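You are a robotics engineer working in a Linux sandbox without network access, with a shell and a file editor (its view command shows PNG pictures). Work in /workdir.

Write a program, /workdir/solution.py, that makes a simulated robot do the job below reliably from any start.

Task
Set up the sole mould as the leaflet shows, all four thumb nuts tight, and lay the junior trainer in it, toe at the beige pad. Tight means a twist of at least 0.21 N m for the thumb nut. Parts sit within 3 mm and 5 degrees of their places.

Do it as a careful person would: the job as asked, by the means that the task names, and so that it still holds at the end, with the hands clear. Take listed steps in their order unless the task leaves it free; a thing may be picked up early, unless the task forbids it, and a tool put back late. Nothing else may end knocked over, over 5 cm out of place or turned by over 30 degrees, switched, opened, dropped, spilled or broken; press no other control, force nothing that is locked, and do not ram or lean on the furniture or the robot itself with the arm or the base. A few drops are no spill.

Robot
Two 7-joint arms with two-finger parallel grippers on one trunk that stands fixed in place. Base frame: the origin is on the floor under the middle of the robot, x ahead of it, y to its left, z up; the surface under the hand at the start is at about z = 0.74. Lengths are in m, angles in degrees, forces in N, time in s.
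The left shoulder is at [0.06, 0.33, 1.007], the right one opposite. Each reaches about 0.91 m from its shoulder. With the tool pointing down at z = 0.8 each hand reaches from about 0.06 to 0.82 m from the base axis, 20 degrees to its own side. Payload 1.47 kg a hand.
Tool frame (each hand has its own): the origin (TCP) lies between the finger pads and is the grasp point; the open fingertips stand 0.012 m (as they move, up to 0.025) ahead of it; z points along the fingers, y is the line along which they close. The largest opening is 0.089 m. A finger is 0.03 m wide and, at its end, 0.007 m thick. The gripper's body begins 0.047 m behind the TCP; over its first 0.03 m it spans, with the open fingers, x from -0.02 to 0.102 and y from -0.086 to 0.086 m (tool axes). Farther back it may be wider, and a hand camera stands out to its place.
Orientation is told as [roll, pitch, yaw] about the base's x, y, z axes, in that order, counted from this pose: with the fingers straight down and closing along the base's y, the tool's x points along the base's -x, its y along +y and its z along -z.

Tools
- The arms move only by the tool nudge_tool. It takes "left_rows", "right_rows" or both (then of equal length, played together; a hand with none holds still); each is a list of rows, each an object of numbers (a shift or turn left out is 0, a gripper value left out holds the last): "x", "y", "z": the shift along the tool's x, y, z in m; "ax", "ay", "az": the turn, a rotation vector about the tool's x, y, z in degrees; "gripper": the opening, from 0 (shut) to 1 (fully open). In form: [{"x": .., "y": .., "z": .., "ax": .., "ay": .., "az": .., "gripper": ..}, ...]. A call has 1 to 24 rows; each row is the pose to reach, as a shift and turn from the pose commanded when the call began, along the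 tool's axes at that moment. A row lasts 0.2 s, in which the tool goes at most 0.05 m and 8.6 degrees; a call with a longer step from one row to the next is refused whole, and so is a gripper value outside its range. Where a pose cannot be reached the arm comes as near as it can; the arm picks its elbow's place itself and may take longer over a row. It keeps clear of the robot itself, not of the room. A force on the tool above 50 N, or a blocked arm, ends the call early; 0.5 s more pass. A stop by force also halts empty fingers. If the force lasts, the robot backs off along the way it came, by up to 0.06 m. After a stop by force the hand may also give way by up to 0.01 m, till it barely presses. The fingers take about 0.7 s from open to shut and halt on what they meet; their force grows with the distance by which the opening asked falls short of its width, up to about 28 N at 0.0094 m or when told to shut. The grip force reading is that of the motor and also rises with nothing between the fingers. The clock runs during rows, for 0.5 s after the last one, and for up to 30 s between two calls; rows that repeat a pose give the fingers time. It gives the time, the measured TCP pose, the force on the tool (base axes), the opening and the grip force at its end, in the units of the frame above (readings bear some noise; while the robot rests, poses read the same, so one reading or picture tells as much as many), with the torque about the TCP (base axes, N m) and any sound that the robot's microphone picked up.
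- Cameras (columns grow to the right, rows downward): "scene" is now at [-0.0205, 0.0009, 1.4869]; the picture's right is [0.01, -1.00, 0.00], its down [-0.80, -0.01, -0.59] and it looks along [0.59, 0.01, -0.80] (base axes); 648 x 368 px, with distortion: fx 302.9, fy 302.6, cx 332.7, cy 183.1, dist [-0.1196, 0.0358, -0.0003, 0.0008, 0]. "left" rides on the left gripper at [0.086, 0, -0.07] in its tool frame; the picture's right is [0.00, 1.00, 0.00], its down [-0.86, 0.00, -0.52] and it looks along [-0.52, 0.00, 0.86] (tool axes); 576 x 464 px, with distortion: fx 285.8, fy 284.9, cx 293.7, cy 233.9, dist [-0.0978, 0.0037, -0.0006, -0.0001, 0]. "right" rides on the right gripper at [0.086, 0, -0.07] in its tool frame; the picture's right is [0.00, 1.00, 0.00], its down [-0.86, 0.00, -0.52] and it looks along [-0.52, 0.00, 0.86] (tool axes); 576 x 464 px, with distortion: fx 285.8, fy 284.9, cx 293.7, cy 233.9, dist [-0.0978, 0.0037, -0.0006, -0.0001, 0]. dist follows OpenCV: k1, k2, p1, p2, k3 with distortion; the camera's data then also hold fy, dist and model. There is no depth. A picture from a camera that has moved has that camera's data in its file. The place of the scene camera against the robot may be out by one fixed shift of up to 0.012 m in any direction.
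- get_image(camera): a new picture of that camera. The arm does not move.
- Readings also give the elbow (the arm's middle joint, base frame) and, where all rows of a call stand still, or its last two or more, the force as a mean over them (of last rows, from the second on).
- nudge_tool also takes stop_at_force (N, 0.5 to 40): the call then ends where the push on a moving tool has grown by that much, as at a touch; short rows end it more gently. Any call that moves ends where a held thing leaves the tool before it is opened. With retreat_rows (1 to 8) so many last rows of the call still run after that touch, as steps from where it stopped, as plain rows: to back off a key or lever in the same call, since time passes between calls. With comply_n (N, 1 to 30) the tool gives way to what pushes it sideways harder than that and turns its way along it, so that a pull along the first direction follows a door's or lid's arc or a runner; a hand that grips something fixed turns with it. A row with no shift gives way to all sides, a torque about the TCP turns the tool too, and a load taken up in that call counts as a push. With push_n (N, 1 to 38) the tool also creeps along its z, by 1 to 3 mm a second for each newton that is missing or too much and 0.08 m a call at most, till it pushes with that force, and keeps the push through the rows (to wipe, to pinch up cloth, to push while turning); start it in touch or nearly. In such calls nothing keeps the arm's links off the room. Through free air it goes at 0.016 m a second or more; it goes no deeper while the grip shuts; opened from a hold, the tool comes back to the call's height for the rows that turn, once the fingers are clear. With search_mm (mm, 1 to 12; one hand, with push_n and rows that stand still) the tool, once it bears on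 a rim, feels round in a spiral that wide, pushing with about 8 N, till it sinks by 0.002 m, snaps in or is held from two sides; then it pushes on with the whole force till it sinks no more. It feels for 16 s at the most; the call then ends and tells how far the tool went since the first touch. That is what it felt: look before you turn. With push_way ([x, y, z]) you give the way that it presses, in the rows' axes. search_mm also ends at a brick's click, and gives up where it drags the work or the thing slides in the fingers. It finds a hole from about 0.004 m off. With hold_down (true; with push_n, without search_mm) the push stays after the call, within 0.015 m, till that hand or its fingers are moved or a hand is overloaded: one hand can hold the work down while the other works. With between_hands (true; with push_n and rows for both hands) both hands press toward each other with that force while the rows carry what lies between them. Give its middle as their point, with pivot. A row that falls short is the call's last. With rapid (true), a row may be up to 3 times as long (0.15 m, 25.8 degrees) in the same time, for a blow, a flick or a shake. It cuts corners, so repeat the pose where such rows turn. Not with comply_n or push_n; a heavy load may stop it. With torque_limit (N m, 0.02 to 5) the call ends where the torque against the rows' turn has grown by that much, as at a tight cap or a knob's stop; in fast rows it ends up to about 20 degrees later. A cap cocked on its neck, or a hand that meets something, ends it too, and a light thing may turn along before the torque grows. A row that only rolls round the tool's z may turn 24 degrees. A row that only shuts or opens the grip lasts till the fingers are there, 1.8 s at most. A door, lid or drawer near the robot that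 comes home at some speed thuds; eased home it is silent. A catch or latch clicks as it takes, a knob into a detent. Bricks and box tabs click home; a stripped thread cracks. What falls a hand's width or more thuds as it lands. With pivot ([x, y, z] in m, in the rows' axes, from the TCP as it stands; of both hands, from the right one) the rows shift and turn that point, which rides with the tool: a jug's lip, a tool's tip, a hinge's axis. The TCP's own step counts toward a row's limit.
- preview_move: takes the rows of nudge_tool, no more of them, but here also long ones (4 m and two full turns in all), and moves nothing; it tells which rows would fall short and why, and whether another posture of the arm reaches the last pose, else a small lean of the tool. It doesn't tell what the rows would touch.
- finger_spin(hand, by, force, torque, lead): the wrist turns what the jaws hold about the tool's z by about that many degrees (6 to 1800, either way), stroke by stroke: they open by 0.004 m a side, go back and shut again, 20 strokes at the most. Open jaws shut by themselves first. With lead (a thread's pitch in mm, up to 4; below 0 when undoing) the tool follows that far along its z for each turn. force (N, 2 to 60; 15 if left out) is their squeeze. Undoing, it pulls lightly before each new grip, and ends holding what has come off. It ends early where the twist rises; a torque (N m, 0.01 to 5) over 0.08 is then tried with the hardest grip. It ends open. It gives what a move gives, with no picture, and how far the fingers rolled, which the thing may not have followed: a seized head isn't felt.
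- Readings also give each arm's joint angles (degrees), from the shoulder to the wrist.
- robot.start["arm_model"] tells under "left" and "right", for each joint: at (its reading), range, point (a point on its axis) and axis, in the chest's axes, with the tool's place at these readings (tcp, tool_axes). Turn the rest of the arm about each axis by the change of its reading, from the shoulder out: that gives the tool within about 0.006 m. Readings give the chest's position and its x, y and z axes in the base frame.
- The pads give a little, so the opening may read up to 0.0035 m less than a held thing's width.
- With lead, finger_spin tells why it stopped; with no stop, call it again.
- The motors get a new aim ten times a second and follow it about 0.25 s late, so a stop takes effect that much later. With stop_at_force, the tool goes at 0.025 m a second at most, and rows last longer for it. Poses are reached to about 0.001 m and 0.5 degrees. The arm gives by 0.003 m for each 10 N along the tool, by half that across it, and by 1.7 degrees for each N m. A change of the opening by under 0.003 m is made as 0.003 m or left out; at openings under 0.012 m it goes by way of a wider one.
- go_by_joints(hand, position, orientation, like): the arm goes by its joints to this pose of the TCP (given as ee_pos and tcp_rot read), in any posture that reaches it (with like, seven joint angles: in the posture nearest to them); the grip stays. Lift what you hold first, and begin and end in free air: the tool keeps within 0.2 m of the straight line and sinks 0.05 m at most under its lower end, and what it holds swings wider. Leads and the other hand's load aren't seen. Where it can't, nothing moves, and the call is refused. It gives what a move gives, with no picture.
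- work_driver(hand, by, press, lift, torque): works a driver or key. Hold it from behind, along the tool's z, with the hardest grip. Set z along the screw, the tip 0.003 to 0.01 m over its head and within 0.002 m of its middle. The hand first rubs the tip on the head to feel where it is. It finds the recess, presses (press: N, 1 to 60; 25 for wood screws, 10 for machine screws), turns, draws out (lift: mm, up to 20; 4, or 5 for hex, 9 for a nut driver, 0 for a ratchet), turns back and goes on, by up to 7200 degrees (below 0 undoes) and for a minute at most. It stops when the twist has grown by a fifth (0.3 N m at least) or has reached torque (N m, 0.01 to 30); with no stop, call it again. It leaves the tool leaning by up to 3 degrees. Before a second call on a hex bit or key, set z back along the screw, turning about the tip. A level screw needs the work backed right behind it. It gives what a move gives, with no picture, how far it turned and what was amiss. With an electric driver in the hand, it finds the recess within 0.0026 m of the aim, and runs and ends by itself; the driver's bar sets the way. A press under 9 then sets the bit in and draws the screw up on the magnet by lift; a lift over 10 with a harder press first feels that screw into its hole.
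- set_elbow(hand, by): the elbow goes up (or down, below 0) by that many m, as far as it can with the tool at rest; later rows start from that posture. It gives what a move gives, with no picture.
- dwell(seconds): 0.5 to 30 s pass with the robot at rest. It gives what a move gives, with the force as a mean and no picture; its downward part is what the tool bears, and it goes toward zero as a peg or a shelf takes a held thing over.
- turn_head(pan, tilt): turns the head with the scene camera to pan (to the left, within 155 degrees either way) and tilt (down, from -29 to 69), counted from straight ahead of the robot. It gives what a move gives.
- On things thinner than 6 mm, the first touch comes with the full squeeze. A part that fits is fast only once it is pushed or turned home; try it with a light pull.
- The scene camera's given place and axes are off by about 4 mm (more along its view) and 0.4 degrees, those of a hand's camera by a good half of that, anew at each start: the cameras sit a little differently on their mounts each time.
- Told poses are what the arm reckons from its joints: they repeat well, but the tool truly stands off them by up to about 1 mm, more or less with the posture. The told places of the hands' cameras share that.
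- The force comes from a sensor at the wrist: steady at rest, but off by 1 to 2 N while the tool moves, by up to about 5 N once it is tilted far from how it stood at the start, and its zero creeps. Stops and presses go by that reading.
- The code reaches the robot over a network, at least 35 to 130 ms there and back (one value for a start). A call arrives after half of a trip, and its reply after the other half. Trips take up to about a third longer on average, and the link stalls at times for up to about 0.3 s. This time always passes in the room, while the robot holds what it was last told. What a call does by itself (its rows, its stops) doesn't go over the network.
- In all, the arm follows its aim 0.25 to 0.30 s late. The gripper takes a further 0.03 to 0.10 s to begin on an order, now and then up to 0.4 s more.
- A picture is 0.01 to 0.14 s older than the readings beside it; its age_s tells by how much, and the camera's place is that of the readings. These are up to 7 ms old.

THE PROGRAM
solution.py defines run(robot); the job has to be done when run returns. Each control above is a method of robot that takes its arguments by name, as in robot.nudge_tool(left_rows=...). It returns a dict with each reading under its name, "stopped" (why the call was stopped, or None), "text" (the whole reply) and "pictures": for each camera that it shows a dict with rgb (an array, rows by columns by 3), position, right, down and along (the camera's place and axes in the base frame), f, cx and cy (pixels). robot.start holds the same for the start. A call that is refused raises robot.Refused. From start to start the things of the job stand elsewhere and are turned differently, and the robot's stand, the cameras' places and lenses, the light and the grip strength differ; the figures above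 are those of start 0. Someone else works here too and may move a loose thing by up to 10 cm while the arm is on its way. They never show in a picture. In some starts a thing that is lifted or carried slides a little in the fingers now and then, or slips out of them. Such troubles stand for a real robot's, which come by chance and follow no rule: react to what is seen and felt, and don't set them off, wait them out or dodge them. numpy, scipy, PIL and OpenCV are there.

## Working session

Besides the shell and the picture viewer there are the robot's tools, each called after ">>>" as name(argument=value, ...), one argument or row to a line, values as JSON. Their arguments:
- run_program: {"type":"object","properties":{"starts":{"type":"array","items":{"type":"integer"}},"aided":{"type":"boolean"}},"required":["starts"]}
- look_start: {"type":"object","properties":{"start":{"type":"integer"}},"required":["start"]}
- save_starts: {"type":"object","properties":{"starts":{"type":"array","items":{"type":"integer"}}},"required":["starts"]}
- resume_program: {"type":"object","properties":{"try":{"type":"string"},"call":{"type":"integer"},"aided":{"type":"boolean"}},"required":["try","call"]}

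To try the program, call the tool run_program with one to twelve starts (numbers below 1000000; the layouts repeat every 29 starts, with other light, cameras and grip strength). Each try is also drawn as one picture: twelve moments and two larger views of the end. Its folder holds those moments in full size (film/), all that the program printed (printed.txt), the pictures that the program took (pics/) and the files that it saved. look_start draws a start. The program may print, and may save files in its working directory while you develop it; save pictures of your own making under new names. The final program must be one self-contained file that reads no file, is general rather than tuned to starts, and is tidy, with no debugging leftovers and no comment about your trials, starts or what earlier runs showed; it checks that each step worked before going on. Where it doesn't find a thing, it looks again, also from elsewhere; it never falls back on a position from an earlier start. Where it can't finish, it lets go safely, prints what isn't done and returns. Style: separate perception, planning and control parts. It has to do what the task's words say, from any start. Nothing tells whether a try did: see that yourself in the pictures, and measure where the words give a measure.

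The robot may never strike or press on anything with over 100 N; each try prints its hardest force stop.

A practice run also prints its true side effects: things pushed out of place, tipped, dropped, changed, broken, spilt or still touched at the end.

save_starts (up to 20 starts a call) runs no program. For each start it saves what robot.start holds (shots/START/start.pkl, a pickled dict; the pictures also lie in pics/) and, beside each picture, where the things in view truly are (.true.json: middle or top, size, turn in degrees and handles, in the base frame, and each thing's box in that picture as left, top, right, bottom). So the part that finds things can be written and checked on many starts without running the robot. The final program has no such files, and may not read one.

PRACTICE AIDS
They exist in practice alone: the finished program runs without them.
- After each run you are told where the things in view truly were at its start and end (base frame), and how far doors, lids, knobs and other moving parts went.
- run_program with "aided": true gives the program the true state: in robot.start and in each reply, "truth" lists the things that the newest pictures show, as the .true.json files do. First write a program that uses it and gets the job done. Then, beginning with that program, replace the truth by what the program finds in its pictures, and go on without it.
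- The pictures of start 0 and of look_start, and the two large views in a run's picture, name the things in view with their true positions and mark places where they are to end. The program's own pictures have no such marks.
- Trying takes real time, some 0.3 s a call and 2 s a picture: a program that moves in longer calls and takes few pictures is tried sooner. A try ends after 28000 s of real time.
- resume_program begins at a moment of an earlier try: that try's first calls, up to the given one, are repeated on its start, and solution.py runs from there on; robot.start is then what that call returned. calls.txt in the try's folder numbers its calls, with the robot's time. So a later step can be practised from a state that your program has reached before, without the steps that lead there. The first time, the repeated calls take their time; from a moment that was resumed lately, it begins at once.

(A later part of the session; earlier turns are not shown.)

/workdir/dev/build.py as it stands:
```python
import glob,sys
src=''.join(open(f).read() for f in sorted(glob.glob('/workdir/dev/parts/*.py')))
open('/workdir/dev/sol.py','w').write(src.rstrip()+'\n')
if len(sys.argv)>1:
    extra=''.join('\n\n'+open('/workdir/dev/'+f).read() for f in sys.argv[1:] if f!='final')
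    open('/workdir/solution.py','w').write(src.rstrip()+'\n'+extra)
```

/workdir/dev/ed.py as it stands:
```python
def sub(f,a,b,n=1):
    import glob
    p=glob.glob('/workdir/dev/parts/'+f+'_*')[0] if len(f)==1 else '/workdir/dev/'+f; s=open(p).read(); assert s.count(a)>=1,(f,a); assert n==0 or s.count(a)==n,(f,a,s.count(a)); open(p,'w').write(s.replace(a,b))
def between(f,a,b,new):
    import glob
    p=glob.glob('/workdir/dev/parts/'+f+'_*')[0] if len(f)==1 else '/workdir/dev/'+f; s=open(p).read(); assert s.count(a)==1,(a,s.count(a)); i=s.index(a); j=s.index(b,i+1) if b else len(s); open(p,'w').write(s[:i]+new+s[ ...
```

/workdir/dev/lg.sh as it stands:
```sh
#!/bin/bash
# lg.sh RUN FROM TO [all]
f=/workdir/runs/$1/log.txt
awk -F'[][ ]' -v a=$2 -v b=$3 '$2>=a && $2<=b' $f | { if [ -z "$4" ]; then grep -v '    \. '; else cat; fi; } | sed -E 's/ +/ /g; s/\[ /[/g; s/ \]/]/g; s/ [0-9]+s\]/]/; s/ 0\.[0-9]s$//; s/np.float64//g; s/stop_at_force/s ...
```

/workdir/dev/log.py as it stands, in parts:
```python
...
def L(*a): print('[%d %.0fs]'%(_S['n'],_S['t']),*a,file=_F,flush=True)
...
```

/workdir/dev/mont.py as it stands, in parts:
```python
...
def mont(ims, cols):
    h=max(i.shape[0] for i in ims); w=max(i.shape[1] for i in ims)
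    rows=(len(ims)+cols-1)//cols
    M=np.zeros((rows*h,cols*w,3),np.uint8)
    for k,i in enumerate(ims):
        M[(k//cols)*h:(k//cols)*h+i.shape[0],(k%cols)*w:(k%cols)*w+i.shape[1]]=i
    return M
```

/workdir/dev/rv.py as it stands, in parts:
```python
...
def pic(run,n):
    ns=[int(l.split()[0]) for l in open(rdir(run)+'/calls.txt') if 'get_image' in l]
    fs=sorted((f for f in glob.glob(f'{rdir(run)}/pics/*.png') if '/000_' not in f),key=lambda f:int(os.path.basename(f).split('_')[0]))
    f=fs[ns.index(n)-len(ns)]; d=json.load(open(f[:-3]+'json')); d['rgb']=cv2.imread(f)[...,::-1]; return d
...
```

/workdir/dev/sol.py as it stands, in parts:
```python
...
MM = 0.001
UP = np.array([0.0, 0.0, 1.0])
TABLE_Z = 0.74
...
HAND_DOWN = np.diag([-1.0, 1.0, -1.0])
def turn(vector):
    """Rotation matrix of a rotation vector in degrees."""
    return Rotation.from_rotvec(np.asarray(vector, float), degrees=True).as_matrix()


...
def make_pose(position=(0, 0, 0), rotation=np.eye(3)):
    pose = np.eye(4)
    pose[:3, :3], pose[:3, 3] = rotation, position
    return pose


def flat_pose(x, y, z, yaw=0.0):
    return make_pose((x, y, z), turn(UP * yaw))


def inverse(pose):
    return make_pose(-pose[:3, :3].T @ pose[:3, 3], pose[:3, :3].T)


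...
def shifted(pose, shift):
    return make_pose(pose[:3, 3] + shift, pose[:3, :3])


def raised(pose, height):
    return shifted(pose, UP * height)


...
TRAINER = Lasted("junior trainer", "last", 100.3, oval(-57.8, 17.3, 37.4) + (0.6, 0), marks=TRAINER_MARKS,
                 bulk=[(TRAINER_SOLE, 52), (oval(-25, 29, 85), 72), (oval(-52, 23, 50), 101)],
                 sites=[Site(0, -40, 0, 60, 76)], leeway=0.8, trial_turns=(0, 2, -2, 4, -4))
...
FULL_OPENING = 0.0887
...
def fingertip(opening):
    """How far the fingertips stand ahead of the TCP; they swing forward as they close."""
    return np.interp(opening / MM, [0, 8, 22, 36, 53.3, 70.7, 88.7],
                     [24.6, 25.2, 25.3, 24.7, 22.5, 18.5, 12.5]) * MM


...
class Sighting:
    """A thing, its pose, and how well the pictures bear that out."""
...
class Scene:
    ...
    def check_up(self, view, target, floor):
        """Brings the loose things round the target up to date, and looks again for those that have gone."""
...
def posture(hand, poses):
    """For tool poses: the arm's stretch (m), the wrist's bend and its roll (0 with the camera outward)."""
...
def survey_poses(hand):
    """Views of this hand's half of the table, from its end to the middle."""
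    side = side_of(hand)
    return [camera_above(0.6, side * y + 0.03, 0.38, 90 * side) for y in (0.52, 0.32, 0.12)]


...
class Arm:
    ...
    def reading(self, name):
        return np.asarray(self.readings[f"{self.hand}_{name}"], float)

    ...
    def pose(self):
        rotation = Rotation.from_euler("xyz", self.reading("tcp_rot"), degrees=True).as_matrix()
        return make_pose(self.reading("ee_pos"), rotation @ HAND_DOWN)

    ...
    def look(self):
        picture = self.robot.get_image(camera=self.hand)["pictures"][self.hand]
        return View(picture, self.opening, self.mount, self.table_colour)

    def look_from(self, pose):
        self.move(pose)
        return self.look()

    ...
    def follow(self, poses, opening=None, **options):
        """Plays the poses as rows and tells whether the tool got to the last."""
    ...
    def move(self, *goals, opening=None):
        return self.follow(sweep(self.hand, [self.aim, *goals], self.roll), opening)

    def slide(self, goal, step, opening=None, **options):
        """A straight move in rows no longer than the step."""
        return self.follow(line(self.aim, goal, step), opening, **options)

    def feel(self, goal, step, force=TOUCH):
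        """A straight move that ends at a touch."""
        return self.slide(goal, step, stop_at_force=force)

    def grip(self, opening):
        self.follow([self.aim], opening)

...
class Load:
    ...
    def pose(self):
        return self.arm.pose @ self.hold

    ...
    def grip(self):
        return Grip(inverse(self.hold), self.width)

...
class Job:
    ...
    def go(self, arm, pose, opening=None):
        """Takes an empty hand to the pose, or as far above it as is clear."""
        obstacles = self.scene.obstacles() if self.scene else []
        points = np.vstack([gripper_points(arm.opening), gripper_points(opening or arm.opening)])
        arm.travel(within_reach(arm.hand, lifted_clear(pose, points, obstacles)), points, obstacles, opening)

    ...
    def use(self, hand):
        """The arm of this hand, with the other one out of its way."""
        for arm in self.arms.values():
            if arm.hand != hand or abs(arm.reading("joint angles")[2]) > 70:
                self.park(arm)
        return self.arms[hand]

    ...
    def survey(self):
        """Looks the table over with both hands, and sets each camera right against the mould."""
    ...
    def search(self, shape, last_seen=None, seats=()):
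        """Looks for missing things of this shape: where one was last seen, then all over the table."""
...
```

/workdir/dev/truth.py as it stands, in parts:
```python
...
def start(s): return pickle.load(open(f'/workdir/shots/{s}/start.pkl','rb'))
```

View /workdir/tmp/a.png

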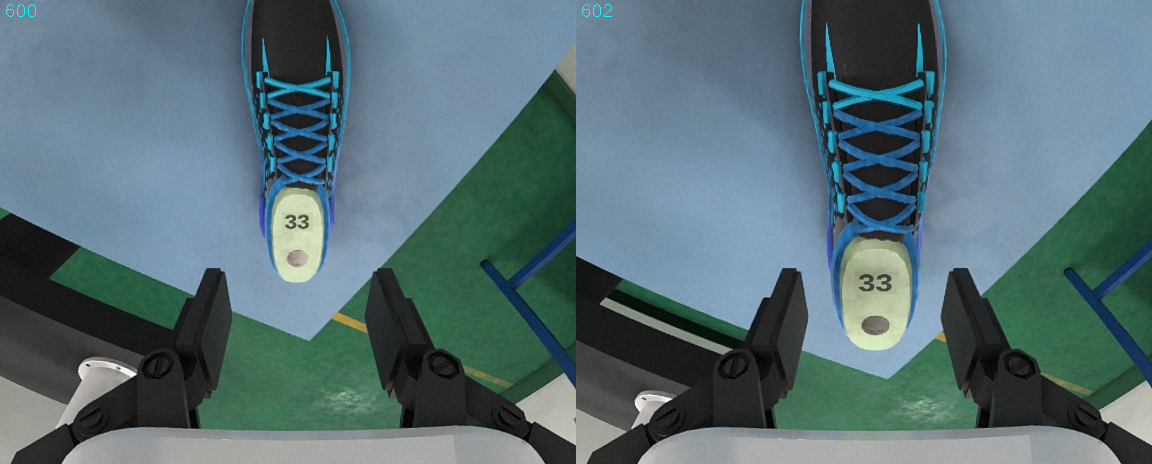

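View /workdir/runs/011_start0/film.png

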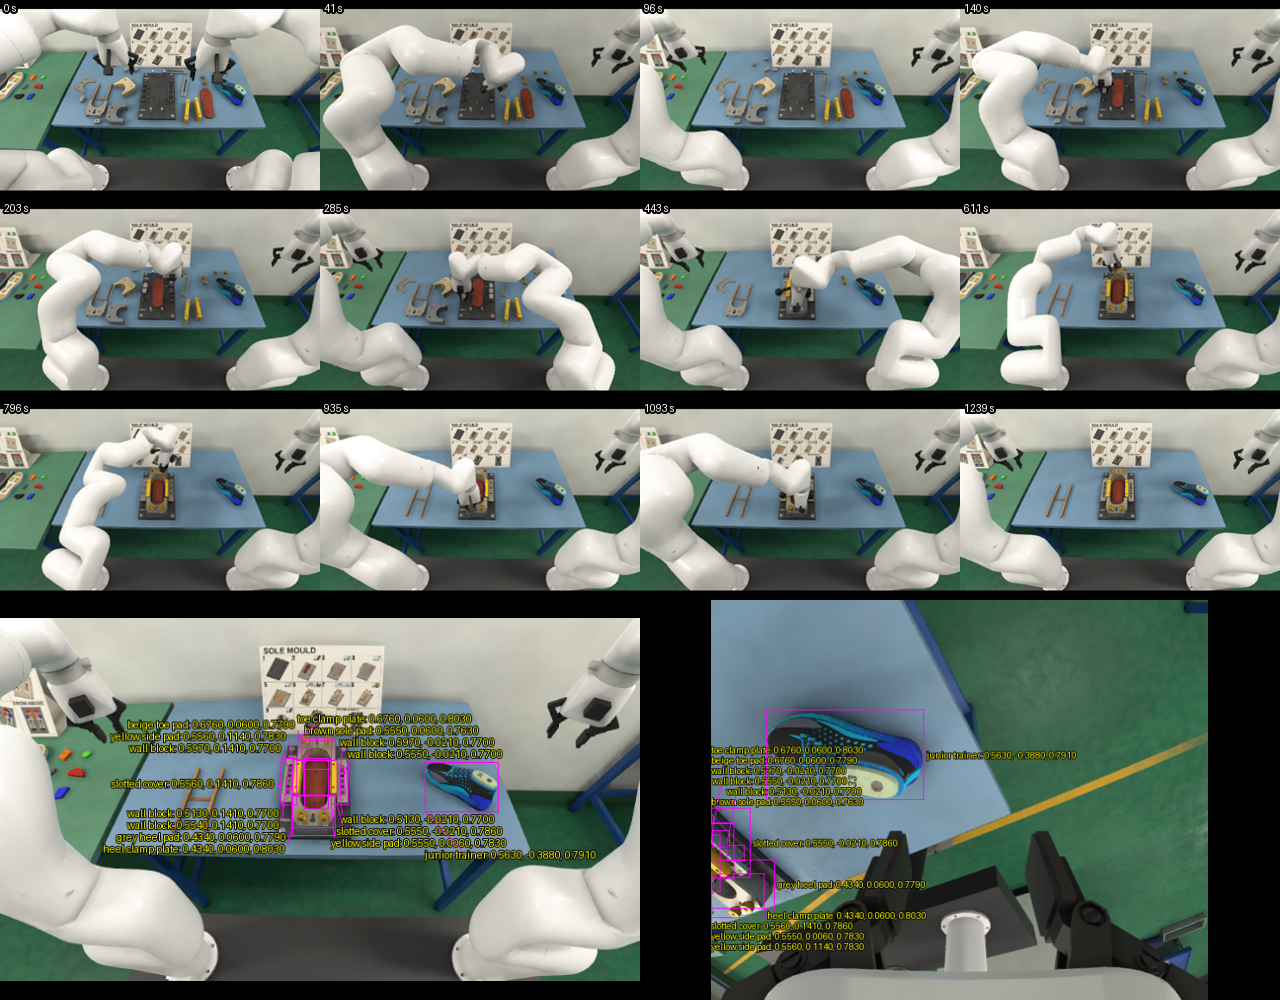

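```bash
cd /workdir/dev; cat > x_tr.py <<'E'
def _do(self):
    self.survey()
    th=[t for t in self.scene.loose if t.shape is TRAINER][0]
    arm=self.use('right')
    def tool(y,low,w):
        c=[th.pose@flat_pose(0,y*MM,low*MM+fingertip(w*MM),s)@make_pose(rotation=HAND_DOWN) for s in (-90+90,90+90)]
        return c
    def mk(y,low,w):
        g=[make_pose((0,y*MM,low*MM+fingertip(w*MM)),turn(UP*s)@HAND_DOWN) for s in (-90,90)]
        c=[th.pose@x for x in g]
        return min(c,key=lambda p:abs(posture('right',p)[2]))
    def see(tag):
        v=arm.look(); T=[t for t in _S.get('last') or [] if t['name']=='junior trainer']
        L('SEE',tag,[(t['centre'],t['yaw'],t['tilt']) for t in T]); return v
    for y,low,w,lift in ((-57,82,30,1),(-40,82,28,1),(-30,82,26,1),(-57,66,40,0),(-40,66,40,1),(-20,66,40,1),(-10,54,50,1),(-40,54,50,0),(10,44,60,1),(-40,40,60,0)):
        p=mk(y,low,w); up=raised(p,(125-low)*MM)
        self.go(arm,up,FULL_OPENING if w>35 else 0.06)
        self.scene.check_up(see('before'),th,TABLE_Z)
        p=mk(y,low,w); up=raised(p,(125-low)*MM); arm.move(up)
        ok=arm.feel(p,0.004); z0=arm.pose[2,3]; f0=arm.reading('force'); t0=arm.reading('ft_torque')
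        arm.grip(0); arm.grip(0)
        rel=inverse(th.pose)@arm.pose
        L('PROBE',y,low,'ok',ok,'w %.1f'%(arm.opening*1000),'tip z %.1f'%((rel[2,3]-fingertip(arm.opening))*1000),rel[:2,3]*1000,'F',(arm.reading('force')-f0)@th.pose[:3,:3],'T',(arm.reading('ft_torque')-t0)@th.pose[:3,:3])
        see('gripped')
        if lift:
            a=arm.aim; arm.slide(raised(a,0.03),0.01); arm.follow([arm.aim]*6)
            L('LIFTED w %.1f'%(arm.opening*1000),'F',(arm.reading('force')-f0)@th.pose[:3,:3],'T',(arm.reading('ft_torque')-t0)@th.pose[:3,:3])
            see('lifted')
            arm.feel(a,0.004)
        arm.grip(FULL_OPENING if w>35 else 0.06); arm.slide(up,0.01)
Job.do=_do
E
python3 build.py log.py x_tr.py; python3 - <<'E'
import re,glob,numpy as np
for f in sorted(glob.glob('/workdir/runs/011_*/log.txt')):
    yaw=None;n=0
    for l in open(f):
        m=re.search(r'PLAN junior.*?yaw (\S+)',l)
        if m: yaw=np.radians(float(m[1]))
        m=re.search(r'check junior.*vs truth \[(.*?)\] (\S+)',l)
        if m and n<4:
            d=np.array(m[1].split(),float); n+=1
            print(f[-20:-8],np.round([d[0]*np.cos(yaw)+d[1]*np.sin(yaw),-d[0]*np.sin(yaw)+d[1]*np.cos(yaw),d[2]],1),m[2],end=' | ')
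    if n: print()
E
```

```text
s/011_start0 [-1.5  0.6 -1.4] -0.2 | s/011_start0 [-1.8  0.3 -1.4] -0.2 | s/011_start0 [-1.2 -0.  -1.4] 0.0 | s/011_start0 [-1.   0.  -1.6] -0.1 | 
/011_start10 [-2.6  1.5 -3.6] -0.4 | /011_start10 [-2.6  1.5 -3.6] -0.3 | /011_start10 [-2.1  1.7 -4. ] -0.6 | /011_start10 [-2.   1.2 -3.1] -0.6 | 
/011_start11 [-0.3  0.6 -1.3] -0.4 | /011_start11 [-0.3  0.7 -1.4] -0.6 | /011_start11 [-0.  -0.3 -1.6] 0.0 | /011_start11 [-0.2 -0.5 -1.6] -0.2 | 
/011_start13 [-0.3  0.  -0.8] 0.2 | /011_start13 [-0.4 -0.1 -0.9] 0.3 | /011_start13 [-0.1 -0.  -1. ] -0.3 | /011_start13 [-0.1  0.4 -0.9] -0.4 | 
s/011_start3 [-0.3  0.1 -2.3] -0.5 | s/011_start3 [-0.3  0.2 -2.5] -0.4 | s/011_start3 [-0.3 -0.3 -2.3] 0.2 | s/011_start3 [-0.4  0.1 -2.1] 0.0 | 
s/011_start4 [-0.9 -0.2 -2.8] -0.1 | s/011_start4 [-0.9 -0.4 -2.8] -0.1 | s/011_start4 [-0.7 -0.4 -2.8] -0.3 | s/011_start4 [-0.9 -0.5 -3.2] -0.2 | 
s/011_start6 [-1.2  0.4 -1.9] -0.3 | s/011_start6 [-1.4  0.7 -2. ] -0.1 | s/011_start6 [-1.9  1.2 -2. ] -0.2 | s/011_start6 [-1.6  1.5 -1.8] -0.2 | 
s/011_start8 [-1.  -0.1 -1.1] 0.2 | s/011_start8 [-1.2 -0.1 -1.4] 0.2 | s/011_start8 [-0.4 -0.1 -1.2] -0.6 | s/011_start8 [-0.1 -0.5 -1.2] -0.6 | 
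```

>>> run_program(
  starts=[0,10],
  aided=true,
)

```text
start 0: the program ran to its end; ended at 256 s after 157 calls; force stops 0; side effects: none; picture: runs/012_start0/film.png
truly, at the start (base frame, m): brown sole pad middle [0.495, -0.24, 0.745], turned -90.0 degrees; wall block middle [0.766, 0.233, 0.752], turned 3.0 degrees; wall block middle [0.767, 0.29, 0.752], turned -146.0 degrees; wall block middle [0.889, 0.321, 0.752], turned -23.0 degrees; wall block middle [0.502, 0.534, 0.752], turned -100.0 degrees; wall block middle [0.351, 0.391, 0.752], turned -170.0 degrees; wall block middle [0.833, 0.401, 0.752], turned -77.0 degrees; slotted cover middle [0.759, -0.054, 0.744], turned 175.0 degrees; slotted cover middle [0.623, -0.115, 0.744], turned -102.0 degrees; yellow side pad middle [0.419, -0.109, 0.765], turned -99.0 degrees; yellow side pad middle [0.433, -0.17, 0.765], turned -87.0 degrees; grey heel pad middle [0.397, 0.288, 0.761], turned 179.0 degrees; beige toe pad middle [0.599, 0.27, 0.761], turned -138.0 degrees; heel clamp plate middle [0.441, 0.424, 0.755], turned -92.0 degrees; toe clamp plate middle [0.637, 0.567, 0.743], turned -27.0 degrees; junior trainer middle [0.575, -0.391, 0.791], turned -59.0 degrees
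truly, at the end (base frame, m): brown sole pad middle [0.495, -0.24, 0.745], turned -90.0 degrees; wall block middle [0.766, 0.233, 0.752], turned 3.0 degrees; wall block middle [0.767, 0.29, 0.752], turned -146.0 degrees; wall block middle [0.889, 0.321, 0.752], turned -23.0 degrees; wall block middle [0.502, 0.534, 0.752], turned -100.0 degrees; wall block middle [0.351, 0.391, 0.752], turned -170.0 degrees; wall block middle [0.833, 0.401, 0.752], turned -77.0 degrees; slotted cover middle [0.759, -0.054, 0.744], turned 175.0 degrees; slotted cover middle [0.623, -0.115, 0.744], turned -102.0 degrees; yellow side pad middle [0.419, -0.109, 0.765], turned -99.0 degrees; yellow side pad middle [0.433, -0.17, 0.765], turned -87.0 degrees; grey heel pad middle [0.397, 0.288, 0.761], turned 179.0 degrees; beige toe pad middle [0.599, 0.27, 0.761], turned -138.0 degrees; heel clamp plate middle [0.441, 0.424, 0.755], turned -92.0 degrees; toe clamp plate middle [0.637, 0.567, 0.743], turned -27.0 degrees; junior trainer middle [0.54, -0.408, 0.791], turned -64.0 degrees
Not done: sole pad not in place, wall block not in place, slotted cover not in place, yellow side pad not in place, beige toe pad not in place, grey heel pad not in place, toe clamp plate not in place, heel clamp plate not in place, thumb nut not in place, junior trainer not in place, thumb nut not tight.
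t=256 calls 157 cpu 23 []

start 10: the program ran to its end; ended at 250 s after 157 calls; force stops 0; side effects: none; picture: runs/012_start10/film.png
truly, at the start (base frame, m): brown sole pad middle [0.507, -0.199, 0.745], turned -85.0 degrees; wall block middle [0.715, 0.284, 0.752], turned 61.0 degrees; wall block middle [0.743, 0.346, 0.752], turned -145.0 degrees; wall block middle [0.754, -0.039, 0.752], turned 112.0 degrees; wall block middle [0.753, 0.488, 0.752], turned 135.0 degrees; wall block middle [0.68, 0.449, 0.752], turned -65.0 degrees; wall block middle [0.855, 0.547, 0.752], turned -27.0 degrees; slotted cover middle [0.613, -0.049, 0.744], turned -91.0 degrees; slotted cover middle [0.632, -0.112, 0.744], turned -97.0 degrees; yellow side pad middle [0.402, -0.021, 0.765], turned -119.0 degrees; yellow side pad middle [0.439, -0.104, 0.765], turned -84.0 degrees; grey heel pad middle [0.411, 0.298, 0.761], turned -48.0 degrees; beige toe pad middle [0.563, 0.295, 0.761], turned -87.0 degrees; heel clamp plate middle [0.686, 0.589, 0.743], turned 88.0 degrees; toe clamp plate middle [0.556, 0.474, 0.752], turned 176.0 degrees; junior trainer middle [0.581, -0.329, 0.791], turned 98.0 degrees
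truly, at the end (base frame, m): brown sole pad middle [0.507, -0.199, 0.745], turned -85.0 degrees; wall block middle [0.715, 0.284, 0.752], turned 61.0 degrees; wall block middle [0.743, 0.346, 0.752], turned -145.0 degrees; wall block middle [0.754, -0.039, 0.752], turned 112.0 degrees; wall block middle [0.753, 0.488, 0.752], turned 135.0 degrees; wall block middle [0.68, 0.449, 0.752], turned -65.0 degrees; wall block middle [0.855, 0.547, 0.752], turned -27.0 degrees; slotted cover middle [0.613, -0.049, 0.744], turned -91.0 degrees; slotted cover middle [0.632, -0.112, 0.744], turned -97.0 degrees; yellow side pad middle [0.402, -0.021, 0.765], turned -119.0 degrees; yellow side pad middle [0.439, -0.104, 0.765], turned -84.0 degrees; grey heel pad middle [0.411, 0.298, 0.761], turned -48.0 degrees; beige toe pad middle [0.563, 0.295, 0.761], turned -87.0 degrees; heel clamp plate middle [0.686, 0.589, 0.743], turned 88.0 degrees; toe clamp plate middle [0.556, 0.474, 0.752], turned 176.0 degrees; junior trainer middle [0.607, -0.329, 0.791], turned 96.0 degrees
Not done: sole pad not in place, wall block not in place, slotted cover not in place, yellow side pad not in place, beige toe pad not in place, grey heel pad not in place, toe clamp plate not in place, heel clamp plate not in place, thumb nut not in place, junior trainer not in place, thumb nut not tight.
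t=250 calls 157 cpu 24 []
```

```bash
cd /workdir/dev; for s in 0 10; do grep -E "PROBE|LIFTED|SEE (before|lifted)" ../runs/012_start$s/log.txt | sed -E 's/ +/ /g; s/\[ /[/g; s/ \]/]/g; s/ [0-9]+s\]/]/' | cut -c1-150; echo; done
```

```text
[40] SEE before [([0.575, -0.391, 0.791], -59.0, 0)]
[44] PROBE -57 82 ok True w 26.0 tip z 83.1 [0.67 -56.96] F [1.31 -1.71 3.2] T [-0.07 0.02 -0.08]
[47] LIFTED w 25.7 F [-0.31 0.07 -3.7] T [0.04 -0.03 0.02]
[48] SEE lifted [([0.566, -0.394, 0.804], -59.0, 14)]
[53] SEE before [([0.553, -0.402, 0.791], -59.0, 0)]
[57] PROBE -40 82 ok True w 21.1 tip z 84.5 [-0.24 -39.98] F [-2.16 -1.85 5.2] T [-0.06 -0.15 -0.19]
[60] LIFTED w 18.0 F [-0.26 0.15 -5.3] T [0.05 -0.05 0.]
[61] SEE lifted [([0.537, -0.406, 0.809], -49.0, 16)]
[66] SEE before [([0.531, -0.411, 0.791], -50.0, 0)]
[70] PROBE -30 82 ok True w 0.0 tip z 82.7 [0.18 -29.74] F [0.72 1.2 1.8] T [-0. 0.01 -0.]
[73] LIFTED w 0.0 F [0.19 0.12 -0.3] T [-0.02 0.03 -0.01]
[74] SEE lifted [([0.532, -0.411, 0.791], -50.0, 0)]
[79] SEE before [([0.532, -0.411, 0.791], -50.0, 0)]
[83] PROBE -57 66 ok True w 29.5 tip z 71.5 [0.69 -55.57] F [-1.59 -1.49 10.1] T [0.02 -0. 0.39]
[88] SEE before [([0.534, -0.412, 0.791], -58.0, 0)]
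[92] PROBE -40 66 ok True w 30.1 tip z 69.4 [0.81 -39.21] F [-0.79 -1.51 9.3] T [-0.06 0.17 0.16]
[95] LIFTED w 0.0 F [0.09 -0.05 -0.3] T [0.01 0.03 -0.01]
[96] SEE lifted [([0.534, -0.413, 0.791], -62.0, 0)]
[101] SEE before [([0.534, -0.413, 0.791], -62.0, 0)]
[105] PROBE -20 66 ok True w 0.0 tip z 74.4 [0.44 -15.68] F [-0.81 1.18 3.2] T [-0.04 -0.01 -0.02]
[108] LIFTED w 0.0 F [-0.09 0.05 -0.4] T [-0.01 -0.01 -0.01]
[109] SEE lifted [([0.533, -0.413, 0.791], -62.0, 0)]
[114] SEE before [([0.533, -0.413, 0.791], -61.0, 0)]
[118] PROBE -10 54 ok True w 37.5 tip z 56.8 [0.87 -9.89] F [1.3 0.04 7.2] T [-0.15 0.06 0.03]
[121] LIFTED w 0.0 F [0.21 0.34 -0.] T [-0.05 0.04 -0.01]
[122] SEE lifted [([0.537, -0.409, 0.791], -62.0, 0)]
[127] SEE before [([0.537, -0.409, 0.791], -62.0, 0)]
[131] PROBE -40 54 ok True w 38.1 tip z 54.9 [0.33 -39.62] F [-2.24 -2.97 7.7] T [0.06 0.2 -0.03]
[136] SEE before [([0.537, -0.41, 0.791], -62.0, 0)]
[140] PROBE 10 44 ok True w 44.0 tip z 44.4 [0.4 10.55] F [-0.48 -0.99 7.2] T [-0.03 0.31 0.03]
[143] LIFTED w 0.0 F [0.39 -0.12 -0.4] T [0.02 0.05 -0.]
[144] SEE lifted [([0.541, -0.408, 0.791], -65.0, 0)]
[149] SEE before [([0.541, -0.408, 0.791], -65.0, 0)]
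[153] PROBE -40 40 ok True w 44.0 tip z 40.9 [0.72 -39.75] F [-1.51 -1.54 6.3] T [-0.03 0.07 -0.33]

[40] SEE before [([0.581, -0.329, 0.791], 98.0, 0)]
[44] PROBE -57 82 ok True w 26.5 tip z 83.0 [0.49 -57.67] F [1.13 0.15 2.2] T [0.03 0.1 0.]
[47] LIFTED w 25.8 F [0.11 0.79 -4.7] T [0.07 0.06 0.01]
[48] SEE lifted [([0.591, -0.329, 0.805], 98.0, 14)]
[53] SEE before [([0.605, -0.328, 0.791], 98.0, 0)]
[57] PROBE -40 82 ok True w 22.1 tip z 83.4 [-2.04 -39.77] F [-2.77 -0.33 2.2] T [-0. -0.03 -0.14]
[60] LIFTED w 0.0 F [-0.01 -0.1 0.2] T [-0. -0.01 -0.01]
[61] SEE lifted [([0.611, -0.325, 0.791], 106.0, 0)]
[66] SEE before [([0.611, -0.325, 0.791], 106.0, 0)]
[70] PROBE -30 82 ok True w 0.0 tip z 90.7 [1.12 -31.32] F [0.4 0.75 0.4] T [-0.04 0.07 0.02]
[73] LIFTED w 0.0 F [-0.09 0.11 -0.2] T [-0.02 -0.01 -0.02]
[74] SEE lifted [([0.613, -0.328, 0.791], 106.0, 0)]
[79] SEE before [([0.614, -0.328, 0.791], 106.0, 0)]
[83] PROBE -57 66 ok True w 30.3 tip z 70.4 [0.45 -58.68] F [0.41 -0.66 7.1] T [-0.05 0.01 0.22]
[88] SEE before [([0.614, -0.328, 0.791], 100.0, 0)]
[92] PROBE -40 66 ok True w 30.9 tip z 69.4 [-0.56 -40.78] F [0.18 2.09 8.2] T [0.01 -0.04 0.02]
[95] LIFTED w 0.0 F [0.19 0.68 -0.3] T [-0.03 0.04 0.01]
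[96] SEE lifted [([0.615, -0.328, 0.791], 99.0, 0)]
[101] SEE before [([0.615, -0.328, 0.791], 99.0, 0)]
[105] PROBE -20 66 ok True w 29.9 tip z 69.0 [-0.33 -20.43] F [-0.32 1.35 7.2] T [-0.03 -0.04 0.01]
[108] LIFTED w 0.0 F [0.2 -0.03 -0.1] T [0. 0.03 0.]
[109] SEE lifted [([0.614, -0.329, 0.791], 96.0, 0)]
[114] SEE before [([0.614, -0.329, 0.791], 96.0, 0)]
[118] PROBE -10 54 ok True w 38.1 tip z 55.2 [-0.69 -10.39] F [-2. 3.1 6.2] T [0.02 -0.04 0.02]
[121] LIFTED w 0.0 F [0.05 0.4 -0.3] T [-0.05 -0. -0.01]
[122] SEE lifted [([0.61, -0.328, 0.791], 95.0, 0)]
[127] SEE before [([0.61, -0.328, 0.791], 95.0, 0)]
[131] PROBE -40 54 ok True w 38.4 tip z 54.8 [-0.66 -40.76] F [0.09 1.4 4.6] T [0.14 -0.16 -0.28]
[136] SEE before [([0.61, -0.328, 0.791], 96.0, 0)]
[140] PROBE 10 44 ok True w 44.9 tip z 44.0 [-0.83 9.41] F [-0.39 3.08 6.4] T [0.09 -0.16 -0.02]
[143] LIFTED w 0.0 F [0.32 4.6 6.3] T [-0.1 -0.06 -0.]
[144] SEE lifted [([0.608, -0.329, 0.788], 95.0, 1)]
[149] SEE before [([0.607, -0.329, 0.791], 95.0, 0)]
[153] PROBE -40 40 ok True w 42.8 tip z 40.0 [-0.65 -40.76] F [-1.44 2.01 6.7] T [0.12 -0.1 0.07]
```

```bash
cd /workdir/dev; cat > t31.py <<'E'
from rv import *
run=sys.argv[1]; ims=[]
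for n in sys.argv[2:]:
    im=pic(run,int(n))['rgb'][130:430,130:450,::-1].copy(); im=cv2.resize(im,None,fx=1.25,fy=1.25,interpolation=cv2.INTER_CUBIC); cv2.putText(im,n,(4,16),0,0.55,(255,255,0),1); ims.append(im)
cv2.imwrite('/workdir/tmp/a.png',mont(ims,int(os.environ.get('C',4))))
E
python3 t31.py 012_start0 45 48 58 71 84 93 119 141; W=150 ./lg.sh 012_start0 41 47 all;  W=150 ./lg.sh 012_start0 67 73 all; W=150 ./lg.sh 012_start0 115 121 all
```

```text
[41] . r 1 [525.7 -418.7 890.1] F [0.8, -0.2, 0.1] T [0.03, 0.12, 0.0] w 0.0601 0.0 j [6 6 -17 123 2 51 -43] 
[42] . r 11 {'saf': 4.5} [525.7 -418.5 846.4] F [0.6, -0.1, 0.1] T [0.01, 0.08, 0.0] w 0.0601 0.1 j [5 11 -16 126 4 44 -44] 
[43] . r 1 [525.9 -419. 847.6] F [-0.1, -2.0, 2.8] T [-0.05, 0.14, -0.09] w 0.026 27.5 j [5 11 -16 126 4 44 -45] 
[44] . r 1 [525.9 -419. 847.6] F [-0.2, -2.1, 3.3] T [-0.01, 0.15, -0.08] w 0.026 27.9 j [5 11 -16 125 4 44 -45] 
[44] PROBE -57 82 ok True w 26.0 tip z 83.1 [0.67 -56.96] F [1.31 -1.71 3.2] T [-0.07 0.02 -0.08]
[45] SEE gripped [([0.574, -0.39, 0.791], -59.0, 0)]
[46] . r 4 [526.1 -418.2 876.2] F [1.0, 0.1, -4.7] T [-0.01, 0.09, 0.0] w 0.0257 27.7 j [5 8 -16 124 3 49 -44] 
[47] . r 6 [526.1 -418.2 876.3] F [0.5, 0.2, -3.6] T [0.01, 0.03, 0.02] w 0.0257 27.8 j [5 8 -16 124 3 49 -44] 
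[47] LIFTED w 25.7 F [-0.31 0.07 -3.7] T [0.04 -0.03 0.02]
[67] . r 1 [548.6 -404.9 888.8] F [0.3, 0.0, 0.4] T [0.0, 0.05, 0.0] w 0.0605 0.1 j [6 10 -15 118 3 52 -42] 
[68] . r 11 {'saf': 4.5} [549.1 -404.5 845.9] F [0.3, 0.1, 0.5] T [-0.02, 0.05, 0.0] w 0.0605 0.0 j [5 14 -14 121 5 45 -43] 
[69] . r 1 [549.4 -404.4 847.7] F [0.8, 0.9, 3.4] T [0.02, 0.09, -0.01] w 0.0 21.3 j [5 14 -14 121 5 46 -43] 
[70] . r 1 [549. -404.6 846.7] F [1.7, 0.1, 2.3] T [-0.01, 0.06, 0.0] w 0.0 22.0 j [5 14 -14 121 5 46 -43] 
[70] PROBE -30 82 ok True w 0.0 tip z 82.7 [0.18 -29.74] F [0.72 1.2 1.8] T [-0. 0.01 -0.]
[71] SEE gripped [([0.531, -0.412, 0.79], -50.0, 1)]
[72] . r 4 [549.3 -404.5 876.6] F [0.5, 0.0, 0.2] T [0.01, 0.08, 0.0] w 0.0 21.7 j [5 11 -14 119 4 50 -42] 
[73] . r 6 [549.1 -404.5 876.1] F [0.5, 0.0, 0.2] T [0.0, 0.08, -0.01] w 0.0 21.4 j [5 11 -14 119 4 50 -42] 
[73] LIFTED w 0.0 F [0.19 0.12 -0.3] T [-0.02 0.03 -0.01]
[115] . r 1 [565.6 -394.2 887.7] F [0.3, -0.4, 0.4] T [0.06, 0.04, 0.01] w 0.0887 0.1 j [4 13 -12 115 3 52 -41] 
[116] . r 18 {'saf': 4.5} [565.3 -394.8 815.8] F [0.1, 0.0, 0.5] T [0.0, 0.02, 0.01] w 0.0887 0.1 j [3 20 -10 119 5 42 -42] 
[117] . r 1 [566.1 -394.5 820.6] F [-1.1, 0.5, 8.7] T [-0.17, 0.13, -0.02] w 0.0375 24.0 j [3 19 -11 118 5 43 -41] 
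[118] . r 1 [566.4 -395. 820.7] F [0.8, -1.1, 7.7] T [-0.03, 0.18, 0.04] w 0.0375 23.4 j [3 19 -10 118 5 43 -42] 
[118] PROBE -10 54 ok True w 37.5 tip z 56.8 [0.87 -9.89] F [1.3 0.04 7.2] T [-0.15 0.06 0.03]
[119] SEE gripped [([0.533, -0.413, 0.791], -61.0, 0)]
[120] . r 4 [566.2 -395. 847.] F [0.4, -0.2, 0.3] T [0.03, 0.06, 0.0] w 0.0 22.1 j [3 16 -11 117 4 46 -41] STOP stopped in row 4 (right hand): the hel
[121] . r 6 [566.1 -394.9 846.9] F [0.5, 0.0, 0.5] T [0.01, 0.08, 0.0] w 0.0 22.5 j [3 17 -11 117 4 47 -41] 
[121] LIFTED w 0.0 F [0.21 0.34 -0.] T [-0.05 0.04 -0.01]
```

View /workdir/tmp/a.png

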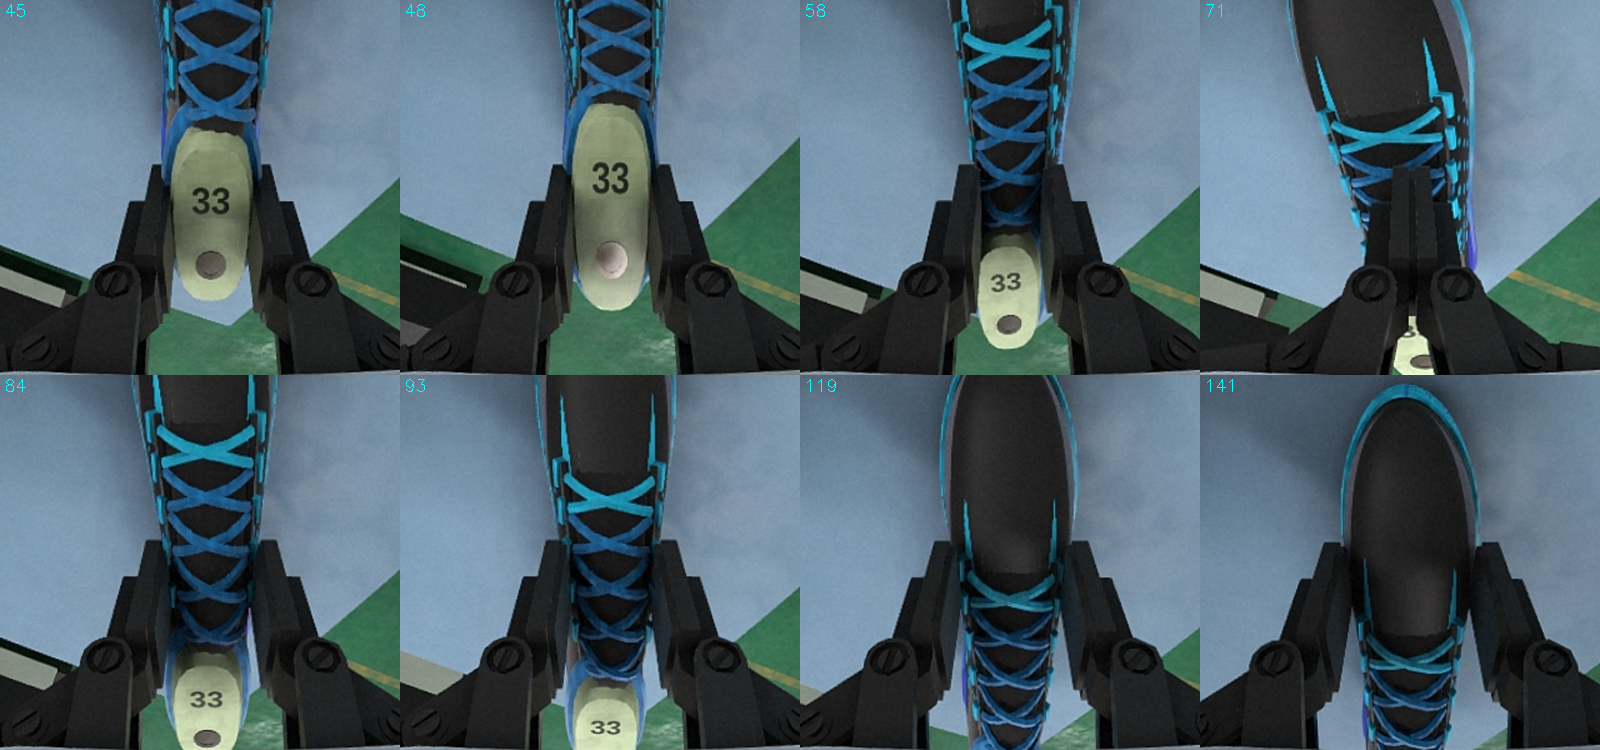

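```bash
cd /workdir/dev; cat > x_tr.py <<'E'
def _do(self):
    arm=self.use('right')
    wide=[arm.look_from(p) for p in survey_poses('right')[:2]]
    th=Sighting(TRAINER,np.eye(4))
    def mk(y,low,w):
        g=[make_pose((0,y*MM,low*MM+fingertip(w*MM)),turn(UP*s)@HAND_DOWN) for s in (-90,90)]
        return min([th.pose@x for x in g],key=lambda p:abs(posture('right',p)[2]))
    def see(tag):
        v=arm.look(); T=[t for t in _S.get('last') or [] if t['name']=='junior trainer']
        L('SEE',tag,[(t['centre'],t['yaw'],t['tilt']) for t in T])
        if tag=='before' and T: th.pose=flat_pose(*T[0]['centre'][:2],TABLE_Z,T[0]['yaw'])
    see('before')
    for y,low,w in ((-10,38,44),(-20,38,44),(0,38,44),(-15,48,40),(-25,55,38),(-35,60,34),(-30,72,30),(-5,48,40)):
        p=mk(y,low,w); up=raised(p,(125-low)*MM)
        arm.move(up,opening=0.08)
        see('before')
        p=mk(y,low,w); up=raised(p,(125-low)*MM); arm.move(up)
        ok=arm.feel(p,0.004); z0=arm.pose[2,3]; f0=arm.reading('force'); t0=arm.reading('ft_torque')
        arm.grip(0)
        rel=inverse(th.pose)@arm.pose
        L('PROBE',y,low,'ok',ok,'w %.1f'%(arm.opening*1000),'tip z %.1f'%((rel[2,3]-fingertip(arm.opening))*1000),rel[:2,3]*1000,'F',(arm.reading('force')-f0)@th.pose[:3,:3],'T',(arm.reading('ft_torque')-t0)@th.pose[:3,:3])
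        a=arm.aim; arm.slide(raised(a,0.03),0.01); arm.follow([arm.aim]*10)
        L('LIFTED w %.1f'%(arm.opening*1000),'F',(arm.reading('force')-f0)@th.pose[:3,:3],'T',(arm.reading('ft_torque')-t0)@th.pose[:3,:3])
        see('lifted')
        if arm.gripping: arm.feel(a,0.004,10)
        arm.grip(0.08); arm.slide(up,0.01)
Job.do=_do
Job.left_to_do=lambda s:[]
E
python3 build.py log.py x_tr.py
```

```text
(no output)
```

>>> run_program(
  starts=[0],
  aided=true,
)

```text
start 0: the program ran to its end; ended at 170 s after 97 calls; force stops 0; side effects: none; picture: runs/013_start0/film.png
truly, at the start (base frame, m): brown sole pad middle [0.495, -0.24, 0.745], turned -90.0 degrees; wall block middle [0.766, 0.233, 0.752], turned 3.0 degrees; wall block middle [0.767, 0.29, 0.752], turned -146.0 degrees; wall block middle [0.889, 0.321, 0.752], turned -23.0 degrees; wall block middle [0.502, 0.534, 0.752], turned -100.0 degrees; wall block middle [0.351, 0.391, 0.752], turned -170.0 degrees; wall block middle [0.833, 0.401, 0.752], turned -77.0 degrees; slotted cover middle [0.759, -0.054, 0.744], turned 175.0 degrees; slotted cover middle [0.623, -0.115, 0.744], turned -102.0 degrees; yellow side pad middle [0.419, -0.109, 0.765], turned -99.0 degrees; yellow side pad middle [0.433, -0.17, 0.765], turned -87.0 degrees; grey heel pad middle [0.397, 0.288, 0.761], turned 179.0 degrees; beige toe pad middle [0.599, 0.27, 0.761], turned -138.0 degrees; heel clamp plate middle [0.441, 0.424, 0.755], turned -92.0 degrees; toe clamp plate middle [0.637, 0.567, 0.743], turned -27.0 degrees; junior trainer middle [0.575, -0.391, 0.791], turned -59.0 degrees
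truly, at the end (base frame, m): brown sole pad middle [0.495, -0.24, 0.745], turned -90.0 degrees; wall block middle [0.766, 0.233, 0.752], turned 3.0 degrees; wall block middle [0.767, 0.29, 0.752], turned -146.0 degrees; wall block middle [0.889, 0.321, 0.752], turned -23.0 degrees; wall block middle [0.502, 0.534, 0.752], turned -100.0 degrees; wall block middle [0.351, 0.391, 0.752], turned -170.0 degrees; wall block middle [0.833, 0.401, 0.752], turned -77.0 degrees; slotted cover middle [0.759, -0.054, 0.744], turned 175.0 degrees; slotted cover middle [0.623, -0.115, 0.744], turned -102.0 degrees; yellow side pad middle [0.419, -0.109, 0.765], turned -99.0 degrees; yellow side pad middle [0.433, -0.17, 0.765], turned -87.0 degrees; grey heel pad middle [0.397, 0.288, 0.761], turned 179.0 degrees; beige toe pad middle [0.599, 0.27, 0.761], turned -138.0 degrees; heel clamp plate middle [0.441, 0.424, 0.755], turned -92.0 degrees; toe clamp plate middle [0.637, 0.567, 0.743], turned -27.0 degrees; junior trainer middle [0.547, -0.392, 0.791], turned -51.0 degrees
The mould is set up and the trainer lies in it.
t=170 calls 97 cpu 1 []
```

```bash
cd /workdir/dev; for s in 0; do grep -E "PROBE|LIFTED|SEE (before|lifted)" ../runs/013_start$s/log.txt | sed -E 's/ +/ /g; s/\[ /[/g; s/ \]/]/g; s/ [0-9]+s\]/]/' | cut -c1-150; echo; done
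```

```text
[8] SEE before [([0.575, -0.391, 0.791], -59.0, 0)]
[10] SEE before [([0.575, -0.391, 0.791], -59.0, 0)]
[13] PROBE -10 38 ok True w 41.8 tip z 40.9 [0.9 -10.34] F [-0.45 -2.88 7.1] T [0.04 0.02 -0.15]
[15] LIFTED w 41.8 F [-0.05 -0.09 -5.] T [-0.05 -0.05 0.]
[16] SEE lifted [([0.573, -0.391, 0.816], -60.0, 16)]
[21] SEE before [([0.574, -0.389, 0.791], -60.0, 0)]
[24] PROBE -20 38 ok True w 41.2 tip z 40.1 [1.23 -19.88] F [1.36 -2.05 5.7] T [0.14 -0.04 0.02]
[26] LIFTED w 41.2 F [0.31 -0.06 -5.4] T [-0.03 0.02 -0.01]
[27] SEE lifted [([0.573, -0.387, 0.817], -60.0, 0)]
[32] SEE before [([0.573, -0.388, 0.791], -60.0, 0)]
[35] PROBE 0 38 ok True w 43.1 tip z 40.3 [0.06 0.31] F [-0.1 -2.37 5.8] T [0.05 -0.1 0.01]
[37] LIFTED w 43.1 F [-0.55 -0.15 -4.3] T [-0.03 -0.01 -0.04]
[38] SEE lifted [([0.571, -0.387, 0.813], -60.0, 14)]
[43] SEE before [([0.573, -0.387, 0.791], -60.0, 0)]
[46] PROBE -15 48 ok True w 38.4 tip z 50.5 [0.71 -14.96] F [2.17 -1.25 5.1] T [0.12 0.11 -0.05]
[48] LIFTED w 38.4 F [0.31 -0.06 -5.9] T [-0.03 0.03 -0.01]
[49] SEE lifted [([0.572, -0.385, 0.817], -61.0, 13)]
[54] SEE before [([0.572, -0.386, 0.791], -61.0, 0)]
[57] PROBE -25 55 ok True w 35.3 tip z 57.6 [0.93 -24.52] F [0.03 -3.45 7.1] T [-0.06 -0.07 0.14]
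[59] LIFTED w 35.7 F [-0.14 -0.04 -5.4] T [-0.09 -0.03 -0.01]
[60] SEE lifted [([0.571, -0.385, 0.818], -60.0, 0)]
[65] SEE before [([0.57, -0.385, 0.791], -60.0, 0)]
[68] PROBE -35 60 ok True w 33.2 tip z 63.1 [1.12 -35.06] F [2.39 -0.46 4.9] T [0.15 0.04 -0.02]
[70] LIFTED w 32.5 F [0.4 -0.11 -4.2] T [0.04 -0.01 -0.04]
[71] SEE lifted [([0.563, -0.385, 0.804], -58.0, 14)]
[76] SEE before [([0.564, -0.385, 0.791], -57.0, 0)]
[79] PROBE -30 72 ok True w 27.6 tip z 73.4 [-0.64 -29.63] F [-1.79 -1.46 4.6] T [0.08 -0.01 -0.09]
[81] LIFTED w 26.4 F [-0.35 -1.09 -3.4] T [0.07 0. 0.02]
[82] SEE lifted [([0.555, -0.386, 0.806], -54.0, 15)]
[87] SEE before [([0.548, -0.393, 0.791], -51.0, 0)]
[90] PROBE -5 48 ok True w 39.7 tip z 51.9 [0.6 -4.35] F [0.35 -1.95 6.6] T [0.09 -0.15 -0.01]
[92] LIFTED w 38.7 F [-0.31 0.89 -3.4] T [-0.04 -0.05 -0.02]
[93] SEE lifted [([0.548, -0.391, 0.814], -51.0, 15)]
```

```bash
cd /workdir/dev; python3 - <<'E'
from ed import *
sub('x_tr.py',"((-10,38,44),(-20,38,44),(0,38,44),(-15,48,40),(-25,55,38),(-35,60,34),(-30,72,30),(-5,48,40))","[(y,low,{40:41,48:38,56:35,63:32}[low]) for low in ((56,40) if arm.robot.start['right_ee_pos'][0]<0.368 and arm.robot.start['right_ee_pos'][0]>0.366 else (48,63)) for y in (-22,-19,-25,-16,-28,-31)]")
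sub('x_tr.py',"arm.slide(raised(a,0.03),0.01); arm.follow([arm.aim]*10)","arm.slide(raised(a,0.04),0.012); b=arm.aim; arm.follow([shifted(b,th.pose[:3,1]*d) for d in (0.04,0.08,0.08,0.04,0,0)]); arm.follow([arm.aim]*3)")
sub('x_tr.py',"        see('lifted')","        see('lifted'); arm.slide(raised(a,0.04),0.012)")
E
python3 build.py log.py x_tr.py
```

```text
(no output)
```

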